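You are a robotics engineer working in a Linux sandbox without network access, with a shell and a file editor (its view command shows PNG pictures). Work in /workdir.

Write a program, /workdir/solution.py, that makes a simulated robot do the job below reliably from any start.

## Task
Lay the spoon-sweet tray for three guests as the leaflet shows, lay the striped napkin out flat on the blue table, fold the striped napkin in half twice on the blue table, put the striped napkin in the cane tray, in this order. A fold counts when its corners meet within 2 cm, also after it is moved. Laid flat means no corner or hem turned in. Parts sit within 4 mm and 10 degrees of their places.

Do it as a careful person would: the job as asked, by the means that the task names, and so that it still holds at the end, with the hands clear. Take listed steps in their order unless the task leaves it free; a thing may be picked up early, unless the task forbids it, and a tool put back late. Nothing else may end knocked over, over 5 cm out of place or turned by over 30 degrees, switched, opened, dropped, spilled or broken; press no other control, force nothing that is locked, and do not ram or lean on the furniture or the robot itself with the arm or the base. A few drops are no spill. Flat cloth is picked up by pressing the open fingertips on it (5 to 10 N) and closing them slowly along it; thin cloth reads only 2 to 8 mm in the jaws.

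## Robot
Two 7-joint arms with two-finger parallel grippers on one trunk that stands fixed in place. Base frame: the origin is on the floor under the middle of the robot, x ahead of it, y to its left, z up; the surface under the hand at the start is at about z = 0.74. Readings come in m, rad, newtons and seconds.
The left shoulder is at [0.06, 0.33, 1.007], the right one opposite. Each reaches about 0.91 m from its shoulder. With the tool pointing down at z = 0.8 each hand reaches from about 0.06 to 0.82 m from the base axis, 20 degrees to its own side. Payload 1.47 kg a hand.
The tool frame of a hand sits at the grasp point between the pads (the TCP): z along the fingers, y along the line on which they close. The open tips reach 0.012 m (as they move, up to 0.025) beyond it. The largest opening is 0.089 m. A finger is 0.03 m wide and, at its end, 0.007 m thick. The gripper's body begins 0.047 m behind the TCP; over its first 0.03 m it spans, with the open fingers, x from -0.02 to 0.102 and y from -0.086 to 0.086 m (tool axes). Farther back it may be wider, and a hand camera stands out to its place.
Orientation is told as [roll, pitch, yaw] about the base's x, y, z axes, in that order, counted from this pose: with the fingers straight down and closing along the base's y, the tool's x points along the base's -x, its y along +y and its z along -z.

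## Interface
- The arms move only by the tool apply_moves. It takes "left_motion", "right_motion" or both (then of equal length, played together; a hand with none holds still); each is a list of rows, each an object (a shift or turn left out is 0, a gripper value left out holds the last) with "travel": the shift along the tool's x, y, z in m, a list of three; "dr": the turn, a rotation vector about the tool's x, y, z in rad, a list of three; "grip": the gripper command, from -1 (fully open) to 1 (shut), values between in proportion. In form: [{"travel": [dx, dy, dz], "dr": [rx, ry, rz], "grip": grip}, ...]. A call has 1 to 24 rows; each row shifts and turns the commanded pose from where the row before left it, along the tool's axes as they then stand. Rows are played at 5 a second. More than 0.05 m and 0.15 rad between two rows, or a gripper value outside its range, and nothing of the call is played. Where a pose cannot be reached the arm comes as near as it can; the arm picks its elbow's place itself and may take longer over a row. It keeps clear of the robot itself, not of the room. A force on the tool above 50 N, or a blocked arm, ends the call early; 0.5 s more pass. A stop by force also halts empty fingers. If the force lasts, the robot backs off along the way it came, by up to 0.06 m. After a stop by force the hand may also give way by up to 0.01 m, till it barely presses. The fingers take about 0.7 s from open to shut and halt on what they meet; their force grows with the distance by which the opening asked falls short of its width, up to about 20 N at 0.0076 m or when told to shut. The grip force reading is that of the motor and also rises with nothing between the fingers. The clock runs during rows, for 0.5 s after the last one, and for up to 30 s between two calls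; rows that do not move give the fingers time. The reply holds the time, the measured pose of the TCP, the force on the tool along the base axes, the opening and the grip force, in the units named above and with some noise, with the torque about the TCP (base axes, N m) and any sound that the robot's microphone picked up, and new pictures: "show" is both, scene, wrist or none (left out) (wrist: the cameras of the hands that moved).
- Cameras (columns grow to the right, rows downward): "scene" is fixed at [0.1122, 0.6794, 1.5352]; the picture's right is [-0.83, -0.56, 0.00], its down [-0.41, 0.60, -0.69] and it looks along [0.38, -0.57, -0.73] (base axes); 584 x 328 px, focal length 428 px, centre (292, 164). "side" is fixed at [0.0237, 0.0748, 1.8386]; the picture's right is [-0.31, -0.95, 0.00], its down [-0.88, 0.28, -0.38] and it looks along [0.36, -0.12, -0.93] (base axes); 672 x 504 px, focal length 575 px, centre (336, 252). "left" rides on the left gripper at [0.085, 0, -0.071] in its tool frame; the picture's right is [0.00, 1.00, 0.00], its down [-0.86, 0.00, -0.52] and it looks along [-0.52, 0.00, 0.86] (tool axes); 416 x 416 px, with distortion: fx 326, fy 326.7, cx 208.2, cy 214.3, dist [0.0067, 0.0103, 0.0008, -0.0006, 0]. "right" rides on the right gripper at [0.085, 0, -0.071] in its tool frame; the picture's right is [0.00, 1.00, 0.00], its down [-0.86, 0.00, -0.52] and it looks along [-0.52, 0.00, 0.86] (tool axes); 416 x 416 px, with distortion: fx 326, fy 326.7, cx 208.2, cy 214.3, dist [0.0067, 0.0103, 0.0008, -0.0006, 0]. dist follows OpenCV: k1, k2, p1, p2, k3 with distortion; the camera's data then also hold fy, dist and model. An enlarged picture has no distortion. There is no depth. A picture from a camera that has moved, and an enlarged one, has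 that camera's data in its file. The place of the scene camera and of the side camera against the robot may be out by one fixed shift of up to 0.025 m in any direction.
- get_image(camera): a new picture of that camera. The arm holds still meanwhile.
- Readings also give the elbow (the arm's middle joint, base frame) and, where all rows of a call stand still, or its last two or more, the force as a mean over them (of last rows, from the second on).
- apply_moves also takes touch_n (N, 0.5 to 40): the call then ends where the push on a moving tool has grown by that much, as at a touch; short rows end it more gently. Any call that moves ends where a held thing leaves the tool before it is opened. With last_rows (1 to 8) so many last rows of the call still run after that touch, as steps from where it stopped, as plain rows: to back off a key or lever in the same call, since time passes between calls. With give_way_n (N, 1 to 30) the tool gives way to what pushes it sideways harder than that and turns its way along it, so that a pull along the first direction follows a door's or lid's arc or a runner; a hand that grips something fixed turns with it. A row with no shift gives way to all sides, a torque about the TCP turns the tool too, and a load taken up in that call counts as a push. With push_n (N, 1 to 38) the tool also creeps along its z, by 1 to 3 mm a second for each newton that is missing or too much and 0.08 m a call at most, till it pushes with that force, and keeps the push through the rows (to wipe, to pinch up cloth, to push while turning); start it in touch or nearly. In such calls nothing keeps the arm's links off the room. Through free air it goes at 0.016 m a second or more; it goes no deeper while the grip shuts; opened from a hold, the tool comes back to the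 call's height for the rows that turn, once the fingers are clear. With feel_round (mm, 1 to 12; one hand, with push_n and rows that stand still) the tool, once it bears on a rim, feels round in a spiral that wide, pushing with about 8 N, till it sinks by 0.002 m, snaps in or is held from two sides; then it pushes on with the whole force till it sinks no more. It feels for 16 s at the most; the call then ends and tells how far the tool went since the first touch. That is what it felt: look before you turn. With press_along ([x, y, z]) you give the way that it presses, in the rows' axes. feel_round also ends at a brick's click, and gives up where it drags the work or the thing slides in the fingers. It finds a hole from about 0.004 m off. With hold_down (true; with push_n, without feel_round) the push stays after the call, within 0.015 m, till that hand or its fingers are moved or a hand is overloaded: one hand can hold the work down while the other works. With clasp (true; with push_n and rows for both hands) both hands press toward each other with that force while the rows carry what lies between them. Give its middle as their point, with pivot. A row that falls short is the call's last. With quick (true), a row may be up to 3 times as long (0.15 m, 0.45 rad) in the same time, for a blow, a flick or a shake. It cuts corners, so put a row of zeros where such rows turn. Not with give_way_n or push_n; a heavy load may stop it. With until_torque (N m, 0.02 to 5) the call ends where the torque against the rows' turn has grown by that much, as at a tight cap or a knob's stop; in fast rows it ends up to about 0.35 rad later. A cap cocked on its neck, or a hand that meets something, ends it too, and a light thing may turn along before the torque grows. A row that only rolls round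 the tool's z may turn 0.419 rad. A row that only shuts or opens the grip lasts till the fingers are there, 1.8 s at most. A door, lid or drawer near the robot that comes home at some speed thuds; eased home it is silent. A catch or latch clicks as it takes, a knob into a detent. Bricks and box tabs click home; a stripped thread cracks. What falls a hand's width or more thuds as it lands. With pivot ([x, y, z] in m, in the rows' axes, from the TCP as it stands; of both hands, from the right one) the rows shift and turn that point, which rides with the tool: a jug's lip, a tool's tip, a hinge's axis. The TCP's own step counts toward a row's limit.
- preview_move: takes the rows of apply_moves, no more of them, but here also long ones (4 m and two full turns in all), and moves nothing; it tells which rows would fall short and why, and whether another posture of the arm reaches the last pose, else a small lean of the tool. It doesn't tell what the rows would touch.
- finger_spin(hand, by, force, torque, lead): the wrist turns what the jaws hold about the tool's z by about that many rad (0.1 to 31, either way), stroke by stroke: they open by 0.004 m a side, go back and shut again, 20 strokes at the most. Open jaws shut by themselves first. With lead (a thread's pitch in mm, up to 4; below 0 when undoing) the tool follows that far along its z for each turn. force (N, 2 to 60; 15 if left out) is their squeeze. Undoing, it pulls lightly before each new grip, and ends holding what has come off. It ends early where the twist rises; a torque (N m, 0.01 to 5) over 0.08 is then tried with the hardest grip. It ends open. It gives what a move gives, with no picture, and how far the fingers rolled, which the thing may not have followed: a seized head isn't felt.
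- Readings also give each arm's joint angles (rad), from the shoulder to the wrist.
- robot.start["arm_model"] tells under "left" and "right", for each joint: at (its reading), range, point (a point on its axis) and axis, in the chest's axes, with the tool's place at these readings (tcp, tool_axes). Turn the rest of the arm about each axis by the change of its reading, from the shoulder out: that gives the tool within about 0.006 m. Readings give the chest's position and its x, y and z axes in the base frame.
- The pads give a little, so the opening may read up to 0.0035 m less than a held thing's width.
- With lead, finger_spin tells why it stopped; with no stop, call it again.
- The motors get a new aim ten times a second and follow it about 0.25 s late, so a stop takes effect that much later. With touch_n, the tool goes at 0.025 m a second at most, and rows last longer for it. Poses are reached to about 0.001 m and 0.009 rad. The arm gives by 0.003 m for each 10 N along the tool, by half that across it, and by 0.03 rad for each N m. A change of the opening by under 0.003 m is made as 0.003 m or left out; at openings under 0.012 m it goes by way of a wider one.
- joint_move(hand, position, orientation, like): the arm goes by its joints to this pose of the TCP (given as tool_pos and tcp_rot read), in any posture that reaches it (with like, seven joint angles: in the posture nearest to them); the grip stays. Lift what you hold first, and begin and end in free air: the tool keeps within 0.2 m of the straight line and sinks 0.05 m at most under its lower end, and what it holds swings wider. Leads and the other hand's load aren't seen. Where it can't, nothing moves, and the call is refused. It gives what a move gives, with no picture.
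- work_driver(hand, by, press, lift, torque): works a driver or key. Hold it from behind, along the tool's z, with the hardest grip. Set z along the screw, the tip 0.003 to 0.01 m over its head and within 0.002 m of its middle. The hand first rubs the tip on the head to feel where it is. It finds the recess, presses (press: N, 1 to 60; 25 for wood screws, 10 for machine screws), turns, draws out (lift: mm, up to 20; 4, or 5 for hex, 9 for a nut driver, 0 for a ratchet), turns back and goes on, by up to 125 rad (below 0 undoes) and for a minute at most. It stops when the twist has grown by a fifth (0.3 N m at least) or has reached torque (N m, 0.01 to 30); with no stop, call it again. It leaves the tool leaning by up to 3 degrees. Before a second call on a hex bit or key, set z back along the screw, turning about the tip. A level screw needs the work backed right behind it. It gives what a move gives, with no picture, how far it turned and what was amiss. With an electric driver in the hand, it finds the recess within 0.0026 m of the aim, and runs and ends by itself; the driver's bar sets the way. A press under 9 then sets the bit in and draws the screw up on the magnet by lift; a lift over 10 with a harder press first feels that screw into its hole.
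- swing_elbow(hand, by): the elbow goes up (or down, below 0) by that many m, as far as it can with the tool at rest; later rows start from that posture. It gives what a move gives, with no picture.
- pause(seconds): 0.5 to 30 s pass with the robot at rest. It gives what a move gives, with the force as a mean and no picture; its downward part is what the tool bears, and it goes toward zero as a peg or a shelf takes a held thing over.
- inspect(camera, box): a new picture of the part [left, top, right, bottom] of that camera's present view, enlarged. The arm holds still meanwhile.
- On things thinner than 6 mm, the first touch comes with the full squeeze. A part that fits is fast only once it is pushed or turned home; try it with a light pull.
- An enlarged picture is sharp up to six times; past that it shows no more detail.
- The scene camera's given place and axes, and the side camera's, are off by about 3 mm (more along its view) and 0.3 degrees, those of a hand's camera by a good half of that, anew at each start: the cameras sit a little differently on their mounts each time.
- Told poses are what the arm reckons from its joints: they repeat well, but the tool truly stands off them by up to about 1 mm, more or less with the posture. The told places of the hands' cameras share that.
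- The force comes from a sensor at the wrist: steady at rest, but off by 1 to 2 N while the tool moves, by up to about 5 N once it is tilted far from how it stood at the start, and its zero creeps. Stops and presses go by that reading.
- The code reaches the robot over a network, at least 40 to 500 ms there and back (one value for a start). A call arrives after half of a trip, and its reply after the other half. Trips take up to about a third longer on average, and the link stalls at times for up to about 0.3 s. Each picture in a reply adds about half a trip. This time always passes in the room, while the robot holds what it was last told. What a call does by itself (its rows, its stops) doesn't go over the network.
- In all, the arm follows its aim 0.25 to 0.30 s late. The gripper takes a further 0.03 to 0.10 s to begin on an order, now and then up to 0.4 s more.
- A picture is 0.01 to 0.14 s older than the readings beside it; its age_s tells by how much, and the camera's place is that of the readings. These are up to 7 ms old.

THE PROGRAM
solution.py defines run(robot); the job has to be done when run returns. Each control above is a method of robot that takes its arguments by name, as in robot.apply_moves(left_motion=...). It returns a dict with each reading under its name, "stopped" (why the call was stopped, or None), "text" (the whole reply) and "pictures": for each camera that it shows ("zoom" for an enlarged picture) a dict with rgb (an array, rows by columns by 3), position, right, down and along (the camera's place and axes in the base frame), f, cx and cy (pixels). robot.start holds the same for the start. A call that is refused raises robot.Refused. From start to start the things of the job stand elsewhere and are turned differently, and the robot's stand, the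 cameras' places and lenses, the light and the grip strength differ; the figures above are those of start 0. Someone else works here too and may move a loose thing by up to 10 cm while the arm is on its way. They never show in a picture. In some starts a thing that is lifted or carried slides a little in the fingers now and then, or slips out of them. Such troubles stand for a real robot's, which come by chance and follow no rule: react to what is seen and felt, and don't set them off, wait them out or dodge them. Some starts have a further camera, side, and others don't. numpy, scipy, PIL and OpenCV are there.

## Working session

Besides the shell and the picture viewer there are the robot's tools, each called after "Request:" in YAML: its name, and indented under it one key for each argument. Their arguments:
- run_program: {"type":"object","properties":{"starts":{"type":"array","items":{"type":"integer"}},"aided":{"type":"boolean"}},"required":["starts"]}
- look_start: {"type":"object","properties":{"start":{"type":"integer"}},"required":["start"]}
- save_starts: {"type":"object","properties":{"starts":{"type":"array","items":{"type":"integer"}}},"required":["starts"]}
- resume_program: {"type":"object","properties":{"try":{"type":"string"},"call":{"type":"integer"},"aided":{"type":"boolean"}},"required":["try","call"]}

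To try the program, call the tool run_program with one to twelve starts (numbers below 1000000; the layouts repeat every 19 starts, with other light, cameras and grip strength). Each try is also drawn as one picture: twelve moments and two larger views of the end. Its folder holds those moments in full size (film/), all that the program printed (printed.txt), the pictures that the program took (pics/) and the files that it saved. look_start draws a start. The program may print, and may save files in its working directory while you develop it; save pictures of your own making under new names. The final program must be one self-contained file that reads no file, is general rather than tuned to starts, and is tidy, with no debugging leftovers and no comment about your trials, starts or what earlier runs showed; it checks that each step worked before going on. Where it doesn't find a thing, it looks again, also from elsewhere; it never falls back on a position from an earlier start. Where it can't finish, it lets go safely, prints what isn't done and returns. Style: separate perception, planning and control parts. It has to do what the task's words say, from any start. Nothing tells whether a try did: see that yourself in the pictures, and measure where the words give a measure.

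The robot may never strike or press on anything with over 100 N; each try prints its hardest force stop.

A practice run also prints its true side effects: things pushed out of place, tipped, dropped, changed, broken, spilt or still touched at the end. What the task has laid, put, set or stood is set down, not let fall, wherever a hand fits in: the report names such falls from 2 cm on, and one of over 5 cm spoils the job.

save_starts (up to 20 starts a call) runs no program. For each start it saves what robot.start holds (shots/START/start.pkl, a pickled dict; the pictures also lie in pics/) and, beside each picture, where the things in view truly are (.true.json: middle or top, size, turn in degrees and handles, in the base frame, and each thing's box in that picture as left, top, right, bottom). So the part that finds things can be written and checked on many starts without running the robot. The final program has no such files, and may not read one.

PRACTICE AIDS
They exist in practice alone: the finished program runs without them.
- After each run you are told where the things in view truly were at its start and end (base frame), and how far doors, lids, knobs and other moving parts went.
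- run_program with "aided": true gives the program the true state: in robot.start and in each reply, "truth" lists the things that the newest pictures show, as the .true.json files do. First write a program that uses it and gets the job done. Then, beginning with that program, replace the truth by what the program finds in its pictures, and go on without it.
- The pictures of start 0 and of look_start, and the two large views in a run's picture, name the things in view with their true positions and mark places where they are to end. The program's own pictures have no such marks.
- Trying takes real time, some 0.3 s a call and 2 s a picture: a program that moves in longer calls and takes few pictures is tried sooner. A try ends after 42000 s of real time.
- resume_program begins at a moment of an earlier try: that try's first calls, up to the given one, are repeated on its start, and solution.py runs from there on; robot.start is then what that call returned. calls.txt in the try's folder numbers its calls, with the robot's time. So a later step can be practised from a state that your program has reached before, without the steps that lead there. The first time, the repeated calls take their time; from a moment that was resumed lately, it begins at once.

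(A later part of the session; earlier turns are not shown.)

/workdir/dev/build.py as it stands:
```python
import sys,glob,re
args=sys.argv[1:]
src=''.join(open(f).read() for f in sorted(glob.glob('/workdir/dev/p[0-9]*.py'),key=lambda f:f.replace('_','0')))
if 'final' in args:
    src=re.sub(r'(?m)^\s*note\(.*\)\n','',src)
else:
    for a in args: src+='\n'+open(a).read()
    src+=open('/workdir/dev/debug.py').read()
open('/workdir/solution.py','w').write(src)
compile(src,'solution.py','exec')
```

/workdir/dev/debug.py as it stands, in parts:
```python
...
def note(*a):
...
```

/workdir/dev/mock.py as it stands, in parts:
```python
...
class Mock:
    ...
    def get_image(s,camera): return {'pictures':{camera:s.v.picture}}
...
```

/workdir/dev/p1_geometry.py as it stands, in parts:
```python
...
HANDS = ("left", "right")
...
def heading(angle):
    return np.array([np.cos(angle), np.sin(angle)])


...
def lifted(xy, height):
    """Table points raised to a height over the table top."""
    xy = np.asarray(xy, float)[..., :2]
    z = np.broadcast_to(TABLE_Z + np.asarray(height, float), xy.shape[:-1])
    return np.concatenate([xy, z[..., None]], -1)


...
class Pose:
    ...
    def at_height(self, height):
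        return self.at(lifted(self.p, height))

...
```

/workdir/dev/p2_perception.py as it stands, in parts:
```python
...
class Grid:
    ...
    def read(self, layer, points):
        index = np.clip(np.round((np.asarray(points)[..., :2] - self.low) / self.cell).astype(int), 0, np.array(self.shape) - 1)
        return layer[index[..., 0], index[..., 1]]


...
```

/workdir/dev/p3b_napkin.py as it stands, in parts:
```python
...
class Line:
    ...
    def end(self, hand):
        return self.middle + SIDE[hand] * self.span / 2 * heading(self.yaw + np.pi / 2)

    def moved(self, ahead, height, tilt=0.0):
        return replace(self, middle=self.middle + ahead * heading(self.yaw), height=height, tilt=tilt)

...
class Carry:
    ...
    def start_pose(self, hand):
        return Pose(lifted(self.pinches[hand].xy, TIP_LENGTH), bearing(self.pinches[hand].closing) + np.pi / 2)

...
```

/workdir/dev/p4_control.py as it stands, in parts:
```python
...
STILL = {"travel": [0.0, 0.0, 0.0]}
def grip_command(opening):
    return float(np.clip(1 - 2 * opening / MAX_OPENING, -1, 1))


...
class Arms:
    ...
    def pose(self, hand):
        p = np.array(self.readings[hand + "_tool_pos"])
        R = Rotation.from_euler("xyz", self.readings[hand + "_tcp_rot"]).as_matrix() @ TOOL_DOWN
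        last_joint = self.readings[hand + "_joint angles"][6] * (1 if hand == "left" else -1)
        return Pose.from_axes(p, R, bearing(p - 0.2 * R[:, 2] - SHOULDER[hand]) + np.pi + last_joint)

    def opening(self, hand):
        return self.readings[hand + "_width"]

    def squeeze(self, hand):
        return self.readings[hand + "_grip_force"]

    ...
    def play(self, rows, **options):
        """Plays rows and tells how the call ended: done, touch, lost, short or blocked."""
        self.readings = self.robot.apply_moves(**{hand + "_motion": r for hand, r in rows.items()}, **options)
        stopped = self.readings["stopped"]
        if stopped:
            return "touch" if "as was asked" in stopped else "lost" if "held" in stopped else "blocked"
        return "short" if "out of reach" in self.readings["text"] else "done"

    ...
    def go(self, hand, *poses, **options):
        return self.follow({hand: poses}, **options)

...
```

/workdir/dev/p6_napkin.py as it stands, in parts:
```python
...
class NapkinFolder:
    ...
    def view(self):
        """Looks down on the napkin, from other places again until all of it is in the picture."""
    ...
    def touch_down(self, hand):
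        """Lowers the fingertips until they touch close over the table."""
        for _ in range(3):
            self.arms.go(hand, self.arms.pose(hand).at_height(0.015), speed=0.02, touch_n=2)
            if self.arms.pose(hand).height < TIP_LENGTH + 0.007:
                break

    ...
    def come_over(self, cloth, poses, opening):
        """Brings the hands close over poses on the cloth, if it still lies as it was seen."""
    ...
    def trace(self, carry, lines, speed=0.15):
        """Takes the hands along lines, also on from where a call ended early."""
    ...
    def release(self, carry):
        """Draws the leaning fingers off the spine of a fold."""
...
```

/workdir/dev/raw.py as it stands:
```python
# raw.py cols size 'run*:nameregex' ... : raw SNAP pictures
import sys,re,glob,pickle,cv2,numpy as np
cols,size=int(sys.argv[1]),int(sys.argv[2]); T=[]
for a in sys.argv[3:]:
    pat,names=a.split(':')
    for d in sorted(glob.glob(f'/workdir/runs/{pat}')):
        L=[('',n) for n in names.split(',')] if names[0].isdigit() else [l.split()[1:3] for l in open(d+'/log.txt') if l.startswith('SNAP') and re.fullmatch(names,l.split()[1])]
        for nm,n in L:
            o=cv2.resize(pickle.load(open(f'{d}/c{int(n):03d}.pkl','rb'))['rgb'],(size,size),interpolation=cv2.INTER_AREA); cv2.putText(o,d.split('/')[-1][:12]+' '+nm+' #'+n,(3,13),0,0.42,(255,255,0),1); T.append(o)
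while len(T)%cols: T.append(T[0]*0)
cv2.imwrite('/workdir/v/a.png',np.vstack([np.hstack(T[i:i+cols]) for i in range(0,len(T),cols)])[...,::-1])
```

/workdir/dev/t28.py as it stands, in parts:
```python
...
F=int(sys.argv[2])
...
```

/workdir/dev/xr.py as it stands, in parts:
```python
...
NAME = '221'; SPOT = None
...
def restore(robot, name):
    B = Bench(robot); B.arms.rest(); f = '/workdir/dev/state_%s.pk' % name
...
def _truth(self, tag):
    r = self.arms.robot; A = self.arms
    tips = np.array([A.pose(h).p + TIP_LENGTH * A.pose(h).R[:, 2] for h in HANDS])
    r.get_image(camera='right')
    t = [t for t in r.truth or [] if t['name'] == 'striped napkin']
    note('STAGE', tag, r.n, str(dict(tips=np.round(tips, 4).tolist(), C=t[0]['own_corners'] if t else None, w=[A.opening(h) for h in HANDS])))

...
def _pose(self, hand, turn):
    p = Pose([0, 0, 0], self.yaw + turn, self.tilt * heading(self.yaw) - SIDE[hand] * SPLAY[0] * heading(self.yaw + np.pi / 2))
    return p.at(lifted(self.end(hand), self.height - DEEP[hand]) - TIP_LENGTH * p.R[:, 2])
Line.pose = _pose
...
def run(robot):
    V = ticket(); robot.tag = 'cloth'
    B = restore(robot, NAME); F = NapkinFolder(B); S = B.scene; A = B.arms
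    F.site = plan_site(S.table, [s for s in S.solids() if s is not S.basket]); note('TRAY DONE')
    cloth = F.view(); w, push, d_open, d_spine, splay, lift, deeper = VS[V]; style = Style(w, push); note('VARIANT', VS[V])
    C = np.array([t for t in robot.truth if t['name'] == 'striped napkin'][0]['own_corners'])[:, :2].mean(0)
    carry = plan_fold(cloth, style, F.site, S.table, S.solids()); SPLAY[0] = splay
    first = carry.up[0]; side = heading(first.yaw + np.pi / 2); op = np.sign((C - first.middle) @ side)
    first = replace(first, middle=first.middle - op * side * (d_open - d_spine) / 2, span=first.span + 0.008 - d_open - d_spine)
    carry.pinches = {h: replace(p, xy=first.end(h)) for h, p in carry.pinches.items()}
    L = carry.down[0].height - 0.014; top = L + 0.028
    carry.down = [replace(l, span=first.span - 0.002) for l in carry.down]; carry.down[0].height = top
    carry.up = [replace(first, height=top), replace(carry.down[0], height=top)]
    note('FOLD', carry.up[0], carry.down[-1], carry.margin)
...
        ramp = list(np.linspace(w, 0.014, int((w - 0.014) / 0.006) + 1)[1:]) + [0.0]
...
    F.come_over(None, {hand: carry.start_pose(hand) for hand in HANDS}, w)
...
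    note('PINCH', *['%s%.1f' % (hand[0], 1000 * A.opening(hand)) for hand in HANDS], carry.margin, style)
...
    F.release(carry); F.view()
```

```bash
cd /workdir
python3 - <<'EOF'
s=open('dev/xr.py').read()
a=s.index("    F.come_over(None"); 
s=s[:a]+'''    sp, oh = ('right', 'left') if op > 0 else ('left', 'right')
    def shut(hand, w, push):
        ramp = list(np.linspace(w, 0.014, int((w - 0.014) / 0.006) + 1)[1:]) + [0.0]
        A.play({hand: [STILL] * 3 * bool(push) + [dict(STILL, grip=grip_command(o)) for o in ramp]}, **(dict(push_n=push) if push else {}))
        if push and A.squeeze(hand) < 15: A.play({hand: [dict(STILL, grip=1.0)] * 2}, push_n=2)
    def snap(tag):
        robot.get_image(camera=oh); note('SNAP', tag, robot.n)
    F.come_over(None, {hand: carry.start_pose(hand) for hand in HANDS}, w)
    A.go(oh, A.pose(oh).at_height(0.075), opening=0.07)
    F.touch_down(sp); shut(sp, w, push)
    note('PINCH', *['%s%.1f' % (hand[0], 1000 * A.opening(hand)) for hand in HANDS], carry.margin, style)
    _truth(F, 'P'); snap('P')
    if lift: A.go(sp, A.pose(sp).moved(up=lift), speed=0.04); _truth(F, 'T'); snap('T')
    A.go(oh, A.pose(oh).at_height(A.pose(sp).height - deeper), speed=0.06); snap('D')
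    shut(oh, 0.07, 0); _truth(F, 'C'); note('CLAMP', A.opening(oh), A.squeeze(oh))
    DEEP[oh] = deeper
    F.trace(carry, carry.up, 0.12); _truth(F, 'H'); DEEP[oh] = 0; F.trace(carry, carry.down, 0.12); _truth(F, 'L')
    F.release(carry); F.view()
'''
s=s.replace("w, push, d_open, d_spine, splay = VS[V]","w, push, d_open, d_spine, splay, lift, deeper = VS[V]")
import re
s=re.sub(r"VS = \[.*\]\n","VS = [(0.06, 10, 0.012, 0.016, 0.06, 0.02, 0.005), (0.06, 10, 0.012, 0.016, 0.06, 0.0, -0.003)]\nDEEP = dict(left=0, right=0)\n",s,1)
s=s.replace("lifted(self.end(hand), self.height) - TIP","lifted(self.end(hand), self.height - DEEP[hand]) - TIP")
open('dev/xr.py','w').write(s)
EOF
rm -f dev/tickets/*; python3 dev/build.py dev/xr.py
```

```text
<stdin>:24: DeprecationWarning: 'count' is passed as positional argument
```

Request:
resume_program:
  try: "036_start221"
  call: 163
  aided: true

```text
start 221: the program ran to its end; ended at 464 s after 28 calls; force stops 0; side effects: none; picture: runs/040_start221/film.png
truly, at the start (base frame, m): serving tray middle [0.576, 0.188, 0.761], turned -91.0 degrees; guest glass middle [0.485, 0.5, 0.778], turned 63.0 degrees; sweet dish middle [0.655, 0.618, 0.756], turned 164.0 degrees; sweet fork middle [0.331, 0.151, 0.8], turned -97.0 degrees; guest glass middle [0.347, 0.513, 0.778], turned -124.0 degrees; sweet dish middle [0.445, 0.378, 0.756], turned -93.0 degrees; sweet fork middle [0.328, 0.127, 0.8], turned -97.0 degrees; guest glass middle [0.449, 0.246, 0.778], turned 61.0 degrees; sweet dish middle [0.355, 0.366, 0.756], turned 163.0 degrees; sweet fork middle [0.33, 0.103, 0.8], turned -97.0 degrees; fig sweet jar middle [0.441, 0.144, 0.774], turned -108.0 degrees; striped napkin middle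 [0.508, -0.041, 0.756], its own corners [[0.399, 0.0, 0.741], [0.44, -0.036, 0.741], [0.592, -0.049, 0.741], [0.527, 0.047, 0.769]], 33% lying open; blue table top [0.655, 0.1, 0.74], turned 90.0 degrees; cane tray top [0.416, -0.315, 0.745], turned 100.0 degrees; fork block middle [0.331, 0.127, 0.757], turned -97.0 degrees; cane tray middle [0.416, -0.315, 0.751], turned -80.0 degrees
truly, at the end (base frame, m): serving tray middle [0.576, 0.188, 0.761], turned -91.0 degrees; guest glass middle [0.485, 0.5, 0.778], turned 63.0 degrees; sweet dish middle [0.655, 0.618, 0.756], turned 164.0 degrees; sweet fork middle [0.331, 0.151, 0.8], turned -97.0 degrees; guest glass middle [0.347, 0.513, 0.778], turned -124.0 degrees; sweet dish middle [0.445, 0.378, 0.756], turned -93.0 degrees; sweet fork middle [0.328, 0.127, 0.8], turned -97.0 degrees; guest glass middle [0.449, 0.246, 0.778], turned 61.0 degrees; sweet dish middle [0.355, 0.366, 0.756], turned 163.0 degrees; sweet fork middle [0.33, 0.103, 0.8], turned -97.0 degrees; fig sweet jar middle [0.441, 0.144, 0.774], turned -108.0 degrees; striped napkin middle [0.451, -0.106, 0.744], its own corners [[0.39, -0.18, 0.742], [0.4, -0.17, 0.741], [0.385, -0.164, 0.741], [0.383, -0.169, 0.741]], 26% lying open; blue table top [0.655, 0.1, 0.74], turned 90.0 degrees; cane tray top [0.43, -0.493, 0.745], turned 100.0 degrees; fork block middle [0.331, 0.127, 0.757], turned -97.0 degrees
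```

```bash
cd /workdir; python3 dev/t28.py '040*' 2; grep "CLAMP\|Trace\|reach\|Error" runs/040_start221/log.txt | cut -c1-250; n=$(grep "STAGE [CHL]" runs/040_start221/log.txt | awk '{print $3}' | paste -sd,); python3 dev/raw.py 4 380 '040*:P|T|D' "040*:$n" '040*:view'
```

```text
221 ('0.06', '10') l2.9 r70.4
    0 s107  -73 -135    |  -67 -133    |  -60  135    |  -60  136    |
    P       -50 -130  21|  -47 -126  25|  -38  130  22|  -38  131  24| 
    T       -49 -126  29|  -45 -124  32|  -37  126  29|  -37  128  31| E255
    C       -55 -118  10|  -48 -119  13|  -49  112   9|  -48  116  11| E235
    H       -48   -1 124|  -39    1 129|  -48   24 116|  -42   25 122| E28
    L       -63 -115   6|  -50 -121   7|  -54 -104   7|  -46 -119   7| E18
    R E17 #28
CLAMP 0.0038 4.0
```

View /workdir/v/a.png

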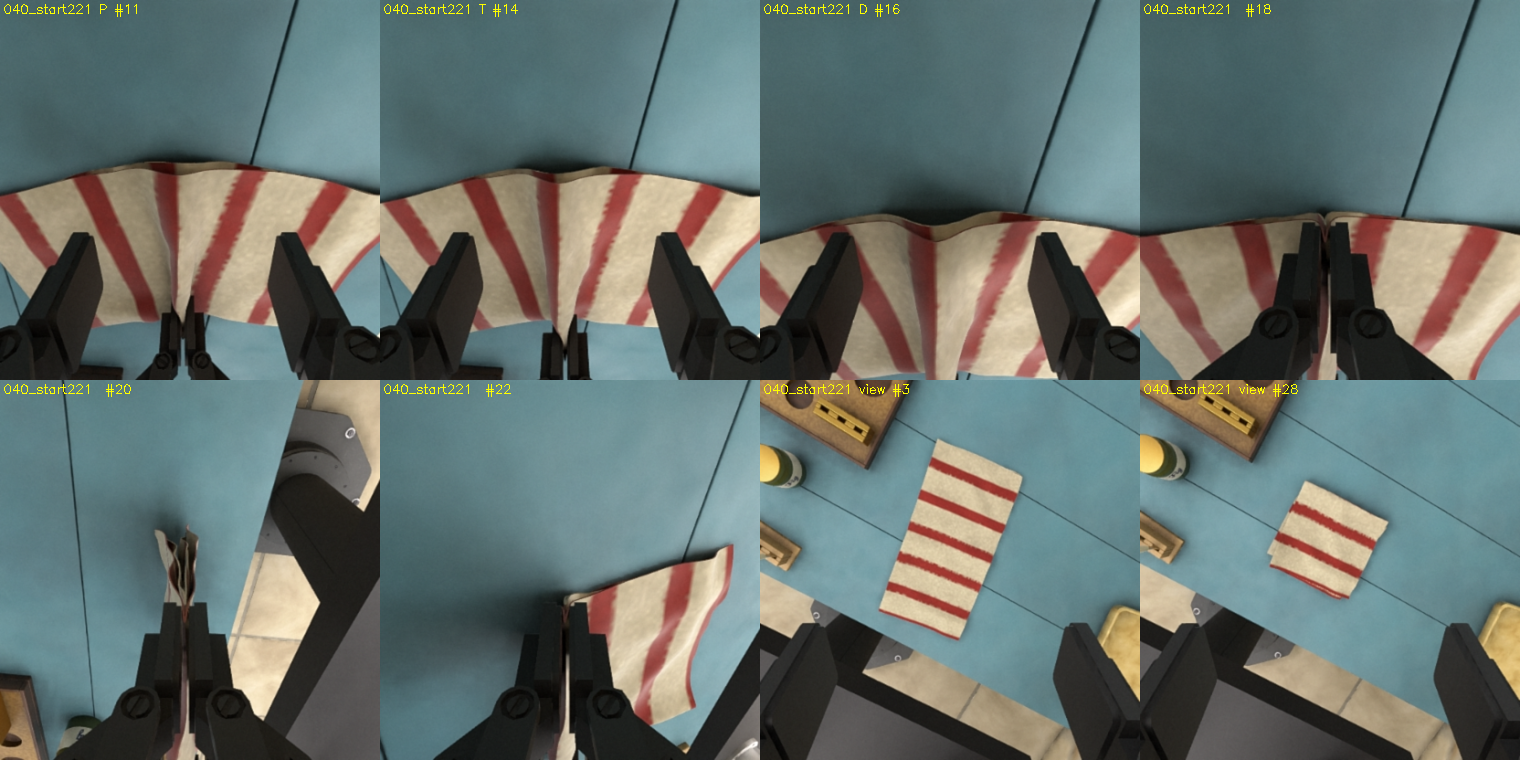

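```bash
cd /workdir; export OMP_NUM_THREADS=1
python3 dev/t33.py '036*' | cut -c10-; python3 dev/t28.py '034*' 1 | head -60
```

```text
221 144 d 8 T0.97 {'l': 2.6, 'r': 1.9} e 2 (out  -0 side  -1 up  2) pre off  9/ 4 z  1/ 3 | e 7 (out  +6 side  +2 up  3) pre off  5/ 5 z  1/ 2
221 234 d 5 T0.99 {'l': 2.6, 'r': 1.9} e 3 (out  +1 side  -3 up  1) pre off  7/ 6 z  1/ 1 | e 4 (out  -0 side  +1 up  4) pre off  4/ 4 z  1/ 1
221 452 d 4 T0.98 {'l': 1.9, 'r': 1.9} e 8 (out  -1 side  +3 up  7) pre off  7/ 6 z 10/ 5 | e13 (out +11 side  -7 up  0) pre off  4/ 1 z  1/ 1
223 257 d 4 T0.97 {'l': 2.4, 'r': 2.4} e15 (out  +1 side  -8 up 13) pre off  7/ 7 z  2/ 8 | e 5 (out  +1 side  +4 up  3) pre off  3/ 3 z  1/ 2
224 174 d 4 T0.98 {'l': 2.4, 'r': 2.0} e13 (out  -4 side -12 up  0) pre off  2/ 6 z  1/ 1 | e12 (out  +5 side  -5 up 10) pre off  5/ 4 z  6/ 7
224 269 d49 T0.99 {'l': 2.0, 'r': 2.0} e 6 (out  +2 side  +5 up  1) pre off 31/ 2 z  1/ 1 | e13 (out  +5 side  -5 up 11) pre off 101/ 4 z  6/ 8
224 646 d 4 T0.99 {'l': 2.0, 'r': 2.0} e 2 (out  +1 side  -0 up  1) pre off 10/ 5 z 14/ 1 | e 9 (out  -2 side  -8 up  1) pre off  2/ 2 z  2/ 1
225 177 d 4 T0.98 {'l': 2.0, 'r': 2.0} e14 (out +11 side  +8 up  3) pre off  8/ 4 z 10/ 3 | e20 (out -19 side  +4 up  4) pre off  3/ 3 z  1/ 1
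225 440 d 7 T0.98 {'l': 2.0, 'r': 2.0} e21 (out  +5 side +18 up  9) pre off 10/ 6 z  7/ 1 | e 6 (out  +1 side  -6 up  1) pre off  0/ 4 z  1/ 4
226 160 d 7 T0.99 {'l': 2.0, 'r': 2.0} e 4 (out  +2 side  -2 up  2) pre off  3/ 1 z  2/ 1 | e 6 (out  -1 side  -6 up  1) pre off  4/ 2 z  1/ 1
226 266 d 7 T0.99 {'l': 2.0, 'r': 2.0} e 4 (out  +3 side  +3 up  1) pre off  4/ 3 z  3/ 1 | e 3 (out  +1 side  +1 up  3) pre off  2/ 1 z  1/ 1
226 638 d 5 T0.97 {'l': 2.0, 'r': 2.0} e13 (out  -3 side -11 up  6) pre off  4/ 5 z  1/10 | e 8 (out  -2 side  -8 up  0) pre off  3/ 2 z  1/ 4
229 252 d 2 T0.97 {'l': 2.0, 'r': 2.0} e 6 (out  +0 side  -6 up  1) pre off  1/ 1 z  1/ 1 | e13 (out  +2 side  -9 up 10) pre off  2/ 2 z  1/ 8
229 449 d 6 T0.97 {'l': 2.5, 'r': 3.2} e 7 (out  +2 side  -1 up  7) pre off  2/ 2 z  1/ 2 | e10 (out  +1 side  -1 up 10) pre off  4/ 5 z  1/ 9
229 569 d 4 T0.97 {'l': 2.0, 'r': 2.0} e 8 (out  +3 side  +2 up  7) pre off  2/ 2 z 10/ 1 | e 2 (out  +1 side  -1 up  2) pre off  3/ 2 z  4/ 1
230 180 d 6 T0.98 {'l': 1.9, 'r': 1.9} e 8 (out  +6 side  +0 up  6) pre off  7/ 3 z  1/ 1 | e 6 (out  +0 side  -5 up  3) pre off  3/ 3 z  1/ 6
231 182 d 8 T0.98 {'l': 1.9, 'r': 1.9} e11 (out  -3 side -11 up  1) pre off  5/13 z  3/ 1 | e10 (out  +1 side  +6 up  8) pre off  6/ 3 z  2/ 8
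231 311 d 7 T0.98 {'l': 1.9, 'r': 3.2} e 6 (out  -3 side  -5 up  0) pre off  2/ 7 z  2/ 2 | e 6 (out  +6 side  +1 up  2) pre off  9/ 1 z  2/ 1
231 496 d 5 T0.98 {'l': 1.9, 'r': 1.9} e10 (out  +8 side  +4 up  5) pre off  7/ 3 z  1/ 3 | e 6 (out  +4 side  -3 up  3) pre off  2/ 4 z  1/ 2
231 531 d 6 T0.98 {'l': 1.9, 'r': 1.9} e 5 (out  -3 side  -4 up  1) pre off  3/ 5 z  2/ 1 | e 5 (out  +0 side  -0 up  5) pre off  1/ 4 z  3/ 3
195 ('0.036', '7') l2.0 r2.0
    0 s259 -137 -130    |  137 -130    | -138  136    |  138  137    |
    P      -139 -115  -0|  136 -115  -0| -140  121  -0|  138  122  -3| 
    H      -139    3 119|  135    5 117| -138    9 123|  137   12 123| e7 9
   L8      -139 -115   5|  136 -118   6| -138 -118   6|  138 -116   6| e3 3
    R e2 3 #383
195 ('0.04', '7') l2.0 r2.0
    0 s255 -133 -134    |  143 -134    | -133  129    |  130  133    |
    P      -134 -119  -1|  145 -118  -0| -133  115  -9|  133  114 -10| 
    H      -131   -3 121|  145    8 119| -131   29 114|  128   27 110| e28 33
  L30      -128 -122   3|  147 -116   7| -130 -108   3|  137  -99   7| e15 19
    R e15 19 #516
196 ('0.04', '7') l4.3 r2.0
    0 s253 -129 -135    |  142 -139    | -132  138    |  139  137    |
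    P      -132 -118  -5|  142 -124  -0| -135  123  -0|  138  119   3| 
    H      -129  -18 120|  140   -7 124| -134   -4 125|  136   -4 124| e5 16
   L8      -133  119   7|  142  119   4| -135  124   5|  135  122   2| e6 8
    R e6 8 #428
197 ('0.044', '7') l10.9 r2.0
    0 s259 -139 -135    |  124 -139    | -130  130    |  143  130    |
    P      -144 -115  -0|  125 -122  -2| -130  116  -8|  143  113  -0| 
    H      -140    3 116|  123  -22 120| -127   17 116|  144  -19 107| e19 25
  L30      -138  116   3|  126  120   7| -126  119  -5|  145  111   7| e14 21
    R e41 43 #632
198 ('0.036', '7') l1.9 r1.9
    0 s258 -122 -137    |  147 -136    | -129  131    |  136  135    |
    P      -128 -119  -1|  143 -124  -0| -133  117  -2|  135  120  -0| 
    H      -125  -26 120|  140   -8 123| -131  -10 121|  134    5 124| e14 17
   L8      -127  117   8|  144  113   8| -132  119   6|  135  123   6| e6 14
    R e6 14 #408
198 ('0.044', '7') l1.9 r1.9
    0 s257 -134 -135    |  140 -134    | -119  124    |  142  139    |
    P      -137 -119  -4|  135 -118  -0| -122  110 -12|  140  121  -0| 
    H      -134  -13 123|  133  -19 118| -114   15 112|  139   -7 124| e15 36
   L8      -137  118   3|  137  113   6| -120  109  -8|  138  123   6| e10 22
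    R e11 22 #613
199 ('0.044', '7') l2.0 r2.0
    0 s259 -140 -133    |  117 -121    | -130  137    |  141  135    |
    P      -146 -111  -4|  117 -103 -26| -136  116  -4|  139  120  -0| 
    H      -138    1 121|  121  -10 115| -130   21 121|  142    7 121| e22 28
   L8      -137 -120   0|  119 -105 -22| -133 -118   6|  144 -118   6| e8 40
    R e8 40 #1043
199 ('0.04', '7') l2.0 r2.0
    0 s253 -131 -135    |  134 -137    | -129  129    |  134  127    |
    P      -136 -118  -0|  139 -120  -0| -134  118  -0|  136  114  -0| 
    H      -134    1 117|  137    1 124| -132    4 118|  129    3 112| e3 15
  L30      -133 -120   7|  139 -120   3| -134 -109   5|  136 -114   4| e7 11
    R e7 11 #1182
200 ('0.036', '7') l1.9 r2.2
    0 s259 -133 -136    |  141 -135    | -140  134    |  137  137    |
    P      -138 -118   0|  138 -121   0| -144  115   0|  134  121  -1| 
    H      -114   -9 111|  131    2 124| -144   -4 117|  132    5 124| e3 31
  L30      -130 -117   6|  138 -119   7| -144 -117   4|  133 -120   7| e5 15
    R e6 15 #660
202 ('0.036', '7') l2.4 r2.4
    0 s254 -139 -134    |  134 -136    | -133  138    |  135  138    |
    P      -135 -121  -0|  138 -120  -2| -134  123  -0|  136  123  -0| 
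    H      -134   -6 123|  138  -10 124| -133   -6 121|  135   -5 124| e2 5
  L30      -133  123   6|  142  119   6| -132  123   5|  136  122   1| e1 8
    R e1 8 #394
```

```bash
cd /workdir; python3 - <<'EOF'
s=open('dev/xr.py').read()
import re
s=re.sub(r"VS = \[.*\]\n","VS = [(0.05, 10, 0.012, 0.016, 0.06, 0.04, 0.022)]\n",s,count=1)
a=s.index("    F.trace(carry, carry.up, 0.12); _truth(F, 'H')")
s=s[:a]+'''    def zoom(): robot.inspect(camera=oh, box=[170, 130, 416, 376]); note('SNAP zoom', robot.n)
    last = carry.down[-1]; way = -np.sign(last.tilt); DEEP[oh] = 0.0
    F.trace(carry, carry.up, 0.12); _truth(F, 'H')
    F.trace(carry, carry.down, 0.12); _truth(F, 'std'); zoom()
    for name, lines in (('drag', [last.moved(way * 0.04, 0.008, last.tilt)]), ('tilt', [last.moved(way * 0.045, 0.008, -way * 0.85)]),
                        ('up', [last.moved(way * 0.035, 0.04, -way * 0.85)]), ('down', [last.moved(way * 0.07, 0.008, -way * 0.85)])):
        F.trace(carry, lines, 0.08); _truth(F, name); zoom()
    F.release(carry); F.view()
'''
open('dev/xr.py','w').write(s)
EOF
rm -f dev/tickets/*; python3 dev/build.py dev/xr.py
```

```text
(no output)
```

Request:
resume_program:
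  try: "036_start221"
  call: 163
  aided: true

```text
start 221: the program ran to its end; ended at 452 s after 43 calls; force stops 0; side effects: none; picture: runs/041_start221/film.png
truly, at the start (base frame, m): serving tray middle [0.576, 0.188, 0.761], turned -91.0 degrees; guest glass middle [0.485, 0.5, 0.778], turned 63.0 degrees; sweet dish middle [0.655, 0.618, 0.756], turned 164.0 degrees; sweet fork middle [0.331, 0.151, 0.8], turned -97.0 degrees; guest glass middle [0.347, 0.513, 0.778], turned -124.0 degrees; sweet dish middle [0.445, 0.378, 0.756], turned -93.0 degrees; sweet fork middle [0.328, 0.127, 0.8], turned -97.0 degrees; guest glass middle [0.449, 0.246, 0.778], turned 61.0 degrees; sweet dish middle [0.355, 0.366, 0.756], turned 163.0 degrees; sweet fork middle [0.33, 0.103, 0.8], turned -97.0 degrees; fig sweet jar middle [0.441, 0.144, 0.774], turned -108.0 degrees; striped napkin middle [0.508, -0.041, 0.756], its own corners [[0.399, 0.0, 0.741], [0.44, -0.036, 0.741], [0.592, -0.049, 0.741], [0.527, 0.047, 0.769]], 33% lying open; blue table top [0.655, 0.1, 0.74], turned 90.0 degrees; cane tray top [0.416, -0.315, 0.745], turned 100.0 degrees; fork block middle [0.331, 0.127, 0.757], turned -97.0 degrees; cane tray middle [0.416, -0.315, 0.751], turned -80.0 degrees
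truly, at the end (base frame, m): serving tray middle [0.576, 0.188, 0.761], turned -91.0 degrees; guest glass middle [0.485, 0.5, 0.778], turned 63.0 degrees; sweet dish middle [0.655, 0.618, 0.756], turned 164.0 degrees; sweet fork middle [0.331, 0.151, 0.8], turned -97.0 degrees; guest glass middle [0.347, 0.513, 0.778], turned -124.0 degrees; sweet dish middle [0.445, 0.378, 0.756], turned -93.0 degrees; sweet fork middle [0.328, 0.127, 0.8], turned -97.0 degrees; guest glass middle [0.449, 0.246, 0.778], turned 61.0 degrees; sweet dish middle [0.355, 0.366, 0.756], turned 163.0 degrees; sweet fork middle [0.33, 0.103, 0.8], turned -97.0 degrees; fig sweet jar middle [0.441, 0.144, 0.774], turned -108.0 degrees; striped napkin middle [0.47, -0.073, 0.749], its own corners [[0.413, -0.154, 0.745], [0.416, -0.134, 0.741], [0.425, -0.105, 0.741], [0.379, -0.068, 0.748]], 29% lying open; blue table top [0.655, 0.1, 0.74], turned 90.0 degrees; cane tray top [0.43, -0.493, 0.745], turned 100.0 degrees; fork block middle [0.331, 0.127, 0.757], turned -97.0 degrees
```

```bash
cd /workdir; python3 dev/t28.py '041*' 2; grep "CLAMP\|Trace\|reach\|Error" runs/041_start221/log.txt | cut -c1-250; python3 dev/raw.py 4 380 '041*:D|zoom|view'
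```

```text
221 ('0.05', '10') l1.9 r70.4
    0 s107  -74 -135    |  -68 -134    |  -59  135    |  -60  136    |
    P       -41 -142  22|  -41 -138  25|  -40  125  22|  -42  129  24| 
    T       -37 -134  37|  -35 -136  42|  -34  123  40|  -36  130  42| E266
    C       -37 -134  19|  -35 -136  24|  -35  123  22|  -36  130  24| E266
    H       -30   -6 132|   21  -20 139|  -25   23 128|   20   58 139| E82
  std       -39 -138   4|   41 -158   3|  -22 -129   7|   11  -98   7| E83
 drag       -39 -139   3|   49 -161   1|  -19 -134   7|    7 -121   7| E90
 tilt       -38 -138   3|   52 -160  -0|  -18 -133   7|    9 -120   7| E93
   up       -42 -135   8|   49 -158   5|  -21 -130  12|    6 -117  12| E93
 down       -43 -135   8|   48 -158   5|  -22 -129  12|    6 -117  12| E93
    R E93 #43
CLAMP 0.0003 28.1
  #28 t428/141 trace L P(0.5512 -0.0387 h0.0281 y4.84 l-0.61,-0.14) F[-0.1,0.8,0.6] w0.0019 g28 R P(0.5691 -0.1492 h0.0258 y1.69 l-0.73,-0.03) F[-0.1,-2.6,-1.8] w0.0000 g23 left hand out of reach, approa..the arm can: row 2 (row 2: the arm is stretch
  #31 t430/153 trace L P(0.5500 -0.0388 h0.0282 y4.84 l-0.62,-0.14) F[-0.2,0.5,0.7] w0.0019 g28 R P(0.5661 -0.1493 h0.0359 y1.69 l-0.77,-0.04) F[0.1,-3.2,-1.4] w0.0000 g23 left hand out of reach, approa..the arm can: row 1 (row 1: the arm is stretche
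  #34 t431/160 trace L P(0.5498 -0.0377 h0.0285 y4.84 l-0.62,-0.14) F[-0.3,0.3,0.7] w0.0019 g28 R P(0.5657 -0.1499 h0.0353 y1.69 l-0.78,-0.04) F[0.3,-3.2,-1.5] w0.0000 g23 left hand out of reach, approa.. the arm can: row 1 (row 1: the arm is stretch
  #38 t438/197 release L P(0.5503 -0.0364 h0.0309 y4.84 l-0.62,-0.14) F[0.0,0.3,0.4] w0.0141 g0 R P(0.5661 -0.1494 h0.0359 y1.70 l-0.77,-0.04) F[0.2,-3.2,-1.2] w0.0141 g0 left hand out of reach, approa..s the arm can: row 1 (row 1: the arm is stretch
```

View /workdir/v/a.png

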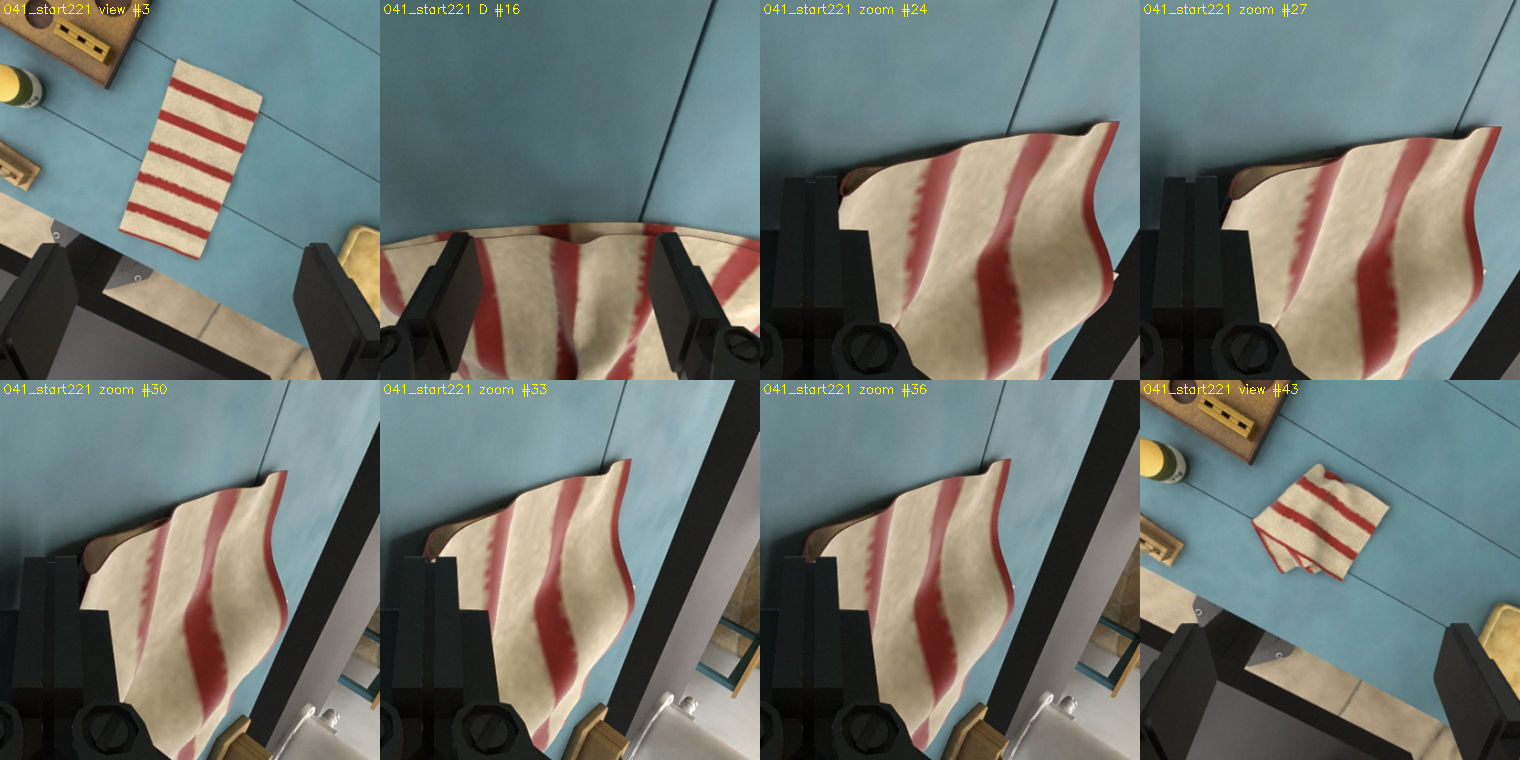

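```bash
cd /workdir; python3 - <<'EOF'
s=open('dev/xr.py').read()
import re
s=re.sub(r"VS = \[.*\]\n","VS = [(0.06, 10, 0.012, 0.016, 0.06, 0.0, 0.05, 8), (0.06, 10, 0.012, 0.016, 0.06, 0.02, 0.045, 5)]\n",s,count=1)
s=s.replace("splay, lift, deeper = VS[V]","splay, lift, w2, push2 = VS[V]")
a=s.index("    A.go(oh, A.pose(oh).at_height(A.pose(sp).height - deeper)")
s=s[:a]+'''    C = np.array([t for t in robot.truth if t['name'] == 'striped napkin'][0]['own_corners'])[:, :2].mean(0)
    ahead = heading(first.yaw); goal = carry.start_pose(oh); goal = goal.moved(ahead * ((C - goal.xy) @ ahead)); note('SHIFT', goal.xy - carry.start_pose(oh).xy)
    A.go(oh, goal.at_height(0.06), opening=w2); A.go(oh, goal.at_height(0.042)); F.touch_down(oh); snap('D')
    shut(oh, w2, push2); _truth(F, 'C'); note('CLAMP', A.opening(oh), A.squeeze(oh))
    def zoom(): robot.inspect(camera=oh, box=[170, 130, 416, 376]); note('SNAP zoom', robot.n)
    F.trace(carry, carry.up, 0.12); _truth(F, 'H')
    F.trace(carry, carry.down, 0.12); _truth(F, 'std'); zoom()
    F.release(carry); F.view()
'''
open('dev/xr.py','w').write(s)
EOF
rm -f dev/tickets/*; python3 dev/build.py dev/xr.py
```

```text
(no output)
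```

Request:
resume_program:
  try: "036_start221"
  call: 163
  aided: true

```text
start 221: the program ran to its end; ended at 447 s after 30 calls; force stops 0; side effects: none; picture: runs/042_start221/film.png
truly, at the start (base frame, m): serving tray middle [0.576, 0.188, 0.761], turned -91.0 degrees; guest glass middle [0.485, 0.5, 0.778], turned 63.0 degrees; sweet dish middle [0.655, 0.618, 0.756], turned 164.0 degrees; sweet fork middle [0.331, 0.151, 0.8], turned -97.0 degrees; guest glass middle [0.347, 0.513, 0.778], turned -124.0 degrees; sweet dish middle [0.445, 0.378, 0.756], turned -93.0 degrees; sweet fork middle [0.328, 0.127, 0.8], turned -97.0 degrees; guest glass middle [0.449, 0.246, 0.778], turned 61.0 degrees; sweet dish middle [0.355, 0.366, 0.756], turned 163.0 degrees; sweet fork middle [0.33, 0.103, 0.8], turned -97.0 degrees; fig sweet jar middle [0.441, 0.144, 0.774], turned -108.0 degrees; striped napkin middle [0.508, -0.041, 0.756], its own corners [[0.399, 0.0, 0.741], [0.44, -0.036, 0.741], [0.592, -0.049, 0.741], [0.527, 0.047, 0.769]], 33% lying open; blue table top [0.655, 0.1, 0.74], turned 90.0 degrees; cane tray top [0.416, -0.315, 0.745], turned 100.0 degrees; fork block middle [0.331, 0.127, 0.757], turned -97.0 degrees; cane tray middle [0.416, -0.315, 0.751], turned -80.0 degrees
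truly, at the end (base frame, m): serving tray middle [0.576, 0.188, 0.761], turned -91.0 degrees; guest glass middle [0.485, 0.5, 0.778], turned 63.0 degrees; sweet dish middle [0.655, 0.618, 0.756], turned 164.0 degrees; sweet fork middle [0.331, 0.151, 0.8], turned -97.0 degrees; guest glass middle [0.347, 0.513, 0.778], turned -124.0 degrees; sweet dish middle [0.445, 0.378, 0.756], turned -93.0 degrees; sweet fork middle [0.328, 0.127, 0.8], turned -97.0 degrees; guest glass middle [0.449, 0.246, 0.778], turned 61.0 degrees; sweet dish middle [0.355, 0.366, 0.756], turned 163.0 degrees; sweet fork middle [0.33, 0.103, 0.8], turned -97.0 degrees; fig sweet jar middle [0.441, 0.144, 0.774], turned -108.0 degrees; striped napkin middle [0.455, -0.112, 0.744], its own corners [[0.399, -0.189, 0.746], [0.412, -0.181, 0.741], [0.387, -0.173, 0.741], [0.4, -0.184, 0.742]], 27% lying open; blue table top [0.655, 0.1, 0.74], turned 90.0 degrees; cane tray top [0.43, -0.493, 0.745], turned 100.0 degrees; fork block middle [0.331, 0.127, 0.757], turned -97.0 degrees
```

Request:
resume_program:
  try: "036_start221"
  call: 163
  aided: true

```text
start 221: the program ran to its end; ended at 445 s after 32 calls; force stops 0; side effects: none; picture: runs/043_start221/film.png
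truly, at the start (base frame, m): serving tray middle [0.576, 0.188, 0.761], turned -91.0 degrees; guest glass middle [0.485, 0.5, 0.778], turned 63.0 degrees; sweet dish middle [0.655, 0.618, 0.756], turned 164.0 degrees; sweet fork middle [0.331, 0.151, 0.8], turned -97.0 degrees; guest glass middle [0.347, 0.513, 0.778], turned -124.0 degrees; sweet dish middle [0.445, 0.378, 0.756], turned -93.0 degrees; sweet fork middle [0.328, 0.127, 0.8], turned -97.0 degrees; guest glass middle [0.449, 0.246, 0.778], turned 61.0 degrees; sweet dish middle [0.355, 0.366, 0.756], turned 163.0 degrees; sweet fork middle [0.33, 0.103, 0.8], turned -97.0 degrees; fig sweet jar middle [0.441, 0.144, 0.774], turned -108.0 degrees; striped napkin middle [0.508, -0.041, 0.756], its own corners [[0.399, 0.0, 0.741], [0.44, -0.036, 0.741], [0.592, -0.049, 0.741], [0.527, 0.047, 0.769]], 33% lying open; blue table top [0.655, 0.1, 0.74], turned 90.0 degrees; cane tray top [0.416, -0.315, 0.745], turned 100.0 degrees; fork block middle [0.331, 0.127, 0.757], turned -97.0 degrees; cane tray middle [0.416, -0.315, 0.751], turned -80.0 degrees
truly, at the end (base frame, m): serving tray middle [0.576, 0.188, 0.761], turned -91.0 degrees; guest glass middle [0.485, 0.5, 0.778], turned 63.0 degrees; sweet dish middle [0.655, 0.618, 0.756], turned 164.0 degrees; sweet fork middle [0.331, 0.151, 0.8], turned -97.0 degrees; guest glass middle [0.347, 0.513, 0.778], turned -124.0 degrees; sweet dish middle [0.445, 0.378, 0.756], turned -93.0 degrees; sweet fork middle [0.328, 0.127, 0.8], turned -97.0 degrees; guest glass middle [0.449, 0.246, 0.778], turned 61.0 degrees; sweet dish middle [0.355, 0.366, 0.756], turned 163.0 degrees; sweet fork middle [0.33, 0.103, 0.8], turned -97.0 degrees;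 fig sweet jar middle [0.441, 0.144, 0.774], turned -108.0 degrees; striped napkin middle [0.455, -0.109, 0.744], its own corners [[0.401, -0.188, 0.743], [0.412, -0.177, 0.741], [0.383, -0.166, 0.741], [0.402, -0.184, 0.741]], 27% lying open; blue table top [0.655, 0.1, 0.74], turned 90.0 degrees; cane tray top [0.43, -0.493, 0.745], turned 100.0 degrees; fork block middle [0.331, 0.127, 0.757], turned -97.0 degrees
```

```bash
cd /workdir; python3 dev/t28.py '04[23]*' 2; grep -h "CLAMP\|SHIFT\|Trace\|reach\|Error" runs/04[23]_start221/log.txt | cut -c1-250; python3 dev/raw.py 4 380 '04[23]*:D|zoom|view'
```

```text
221 ('0.06', '10') l3.2 r70.4
    0 s109  -73 -135    |  -67 -133    |  -61  135    |  -61  136    |
    P       -53 -128  21|  -49 -125  25|  -40  129  22|  -40  132  24| 
    C       -71 -109  -2|  -67 -107   1|  -63  106  -3|  -62  113   0| E222
    H       -71   -6 109|  -66   -3 108|  -62   24 105|  -55   26 116| E36
  std       -73 -109   3|  -68 -107   7|  -66  -95   8|  -55 -118   8| E26
    R E26 #30
221 ('0.06', '10') l3.8 r70.4
    0 s109  -72 -136    |  -67 -134    |  -63  135    |  -63  136    |
    P       -52 -129  21|  -48 -125  25|  -42  128  22|  -41  129  24| 
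    T       -50 -126  30|  -46 -123  34|  -40  124  30|  -40  126  33| E252
    C       -61 -112   7|  -57 -109  10|  -53  109   7|  -52  112   9| E225
    H       -69   -6 110|  -63   -6 111|  -58   24 104|  -46   26 119| E41
  std       -73 -107   6|  -69 -105   8|  -63  -95   8|  -50 -122   8| E31
    R E31 #32
SHIFT [0.0018 0.0002]
CLAMP 0.0035 4.4
SHIFT [0.0004 0.0001]
CLAMP 0.0112 27.7
```

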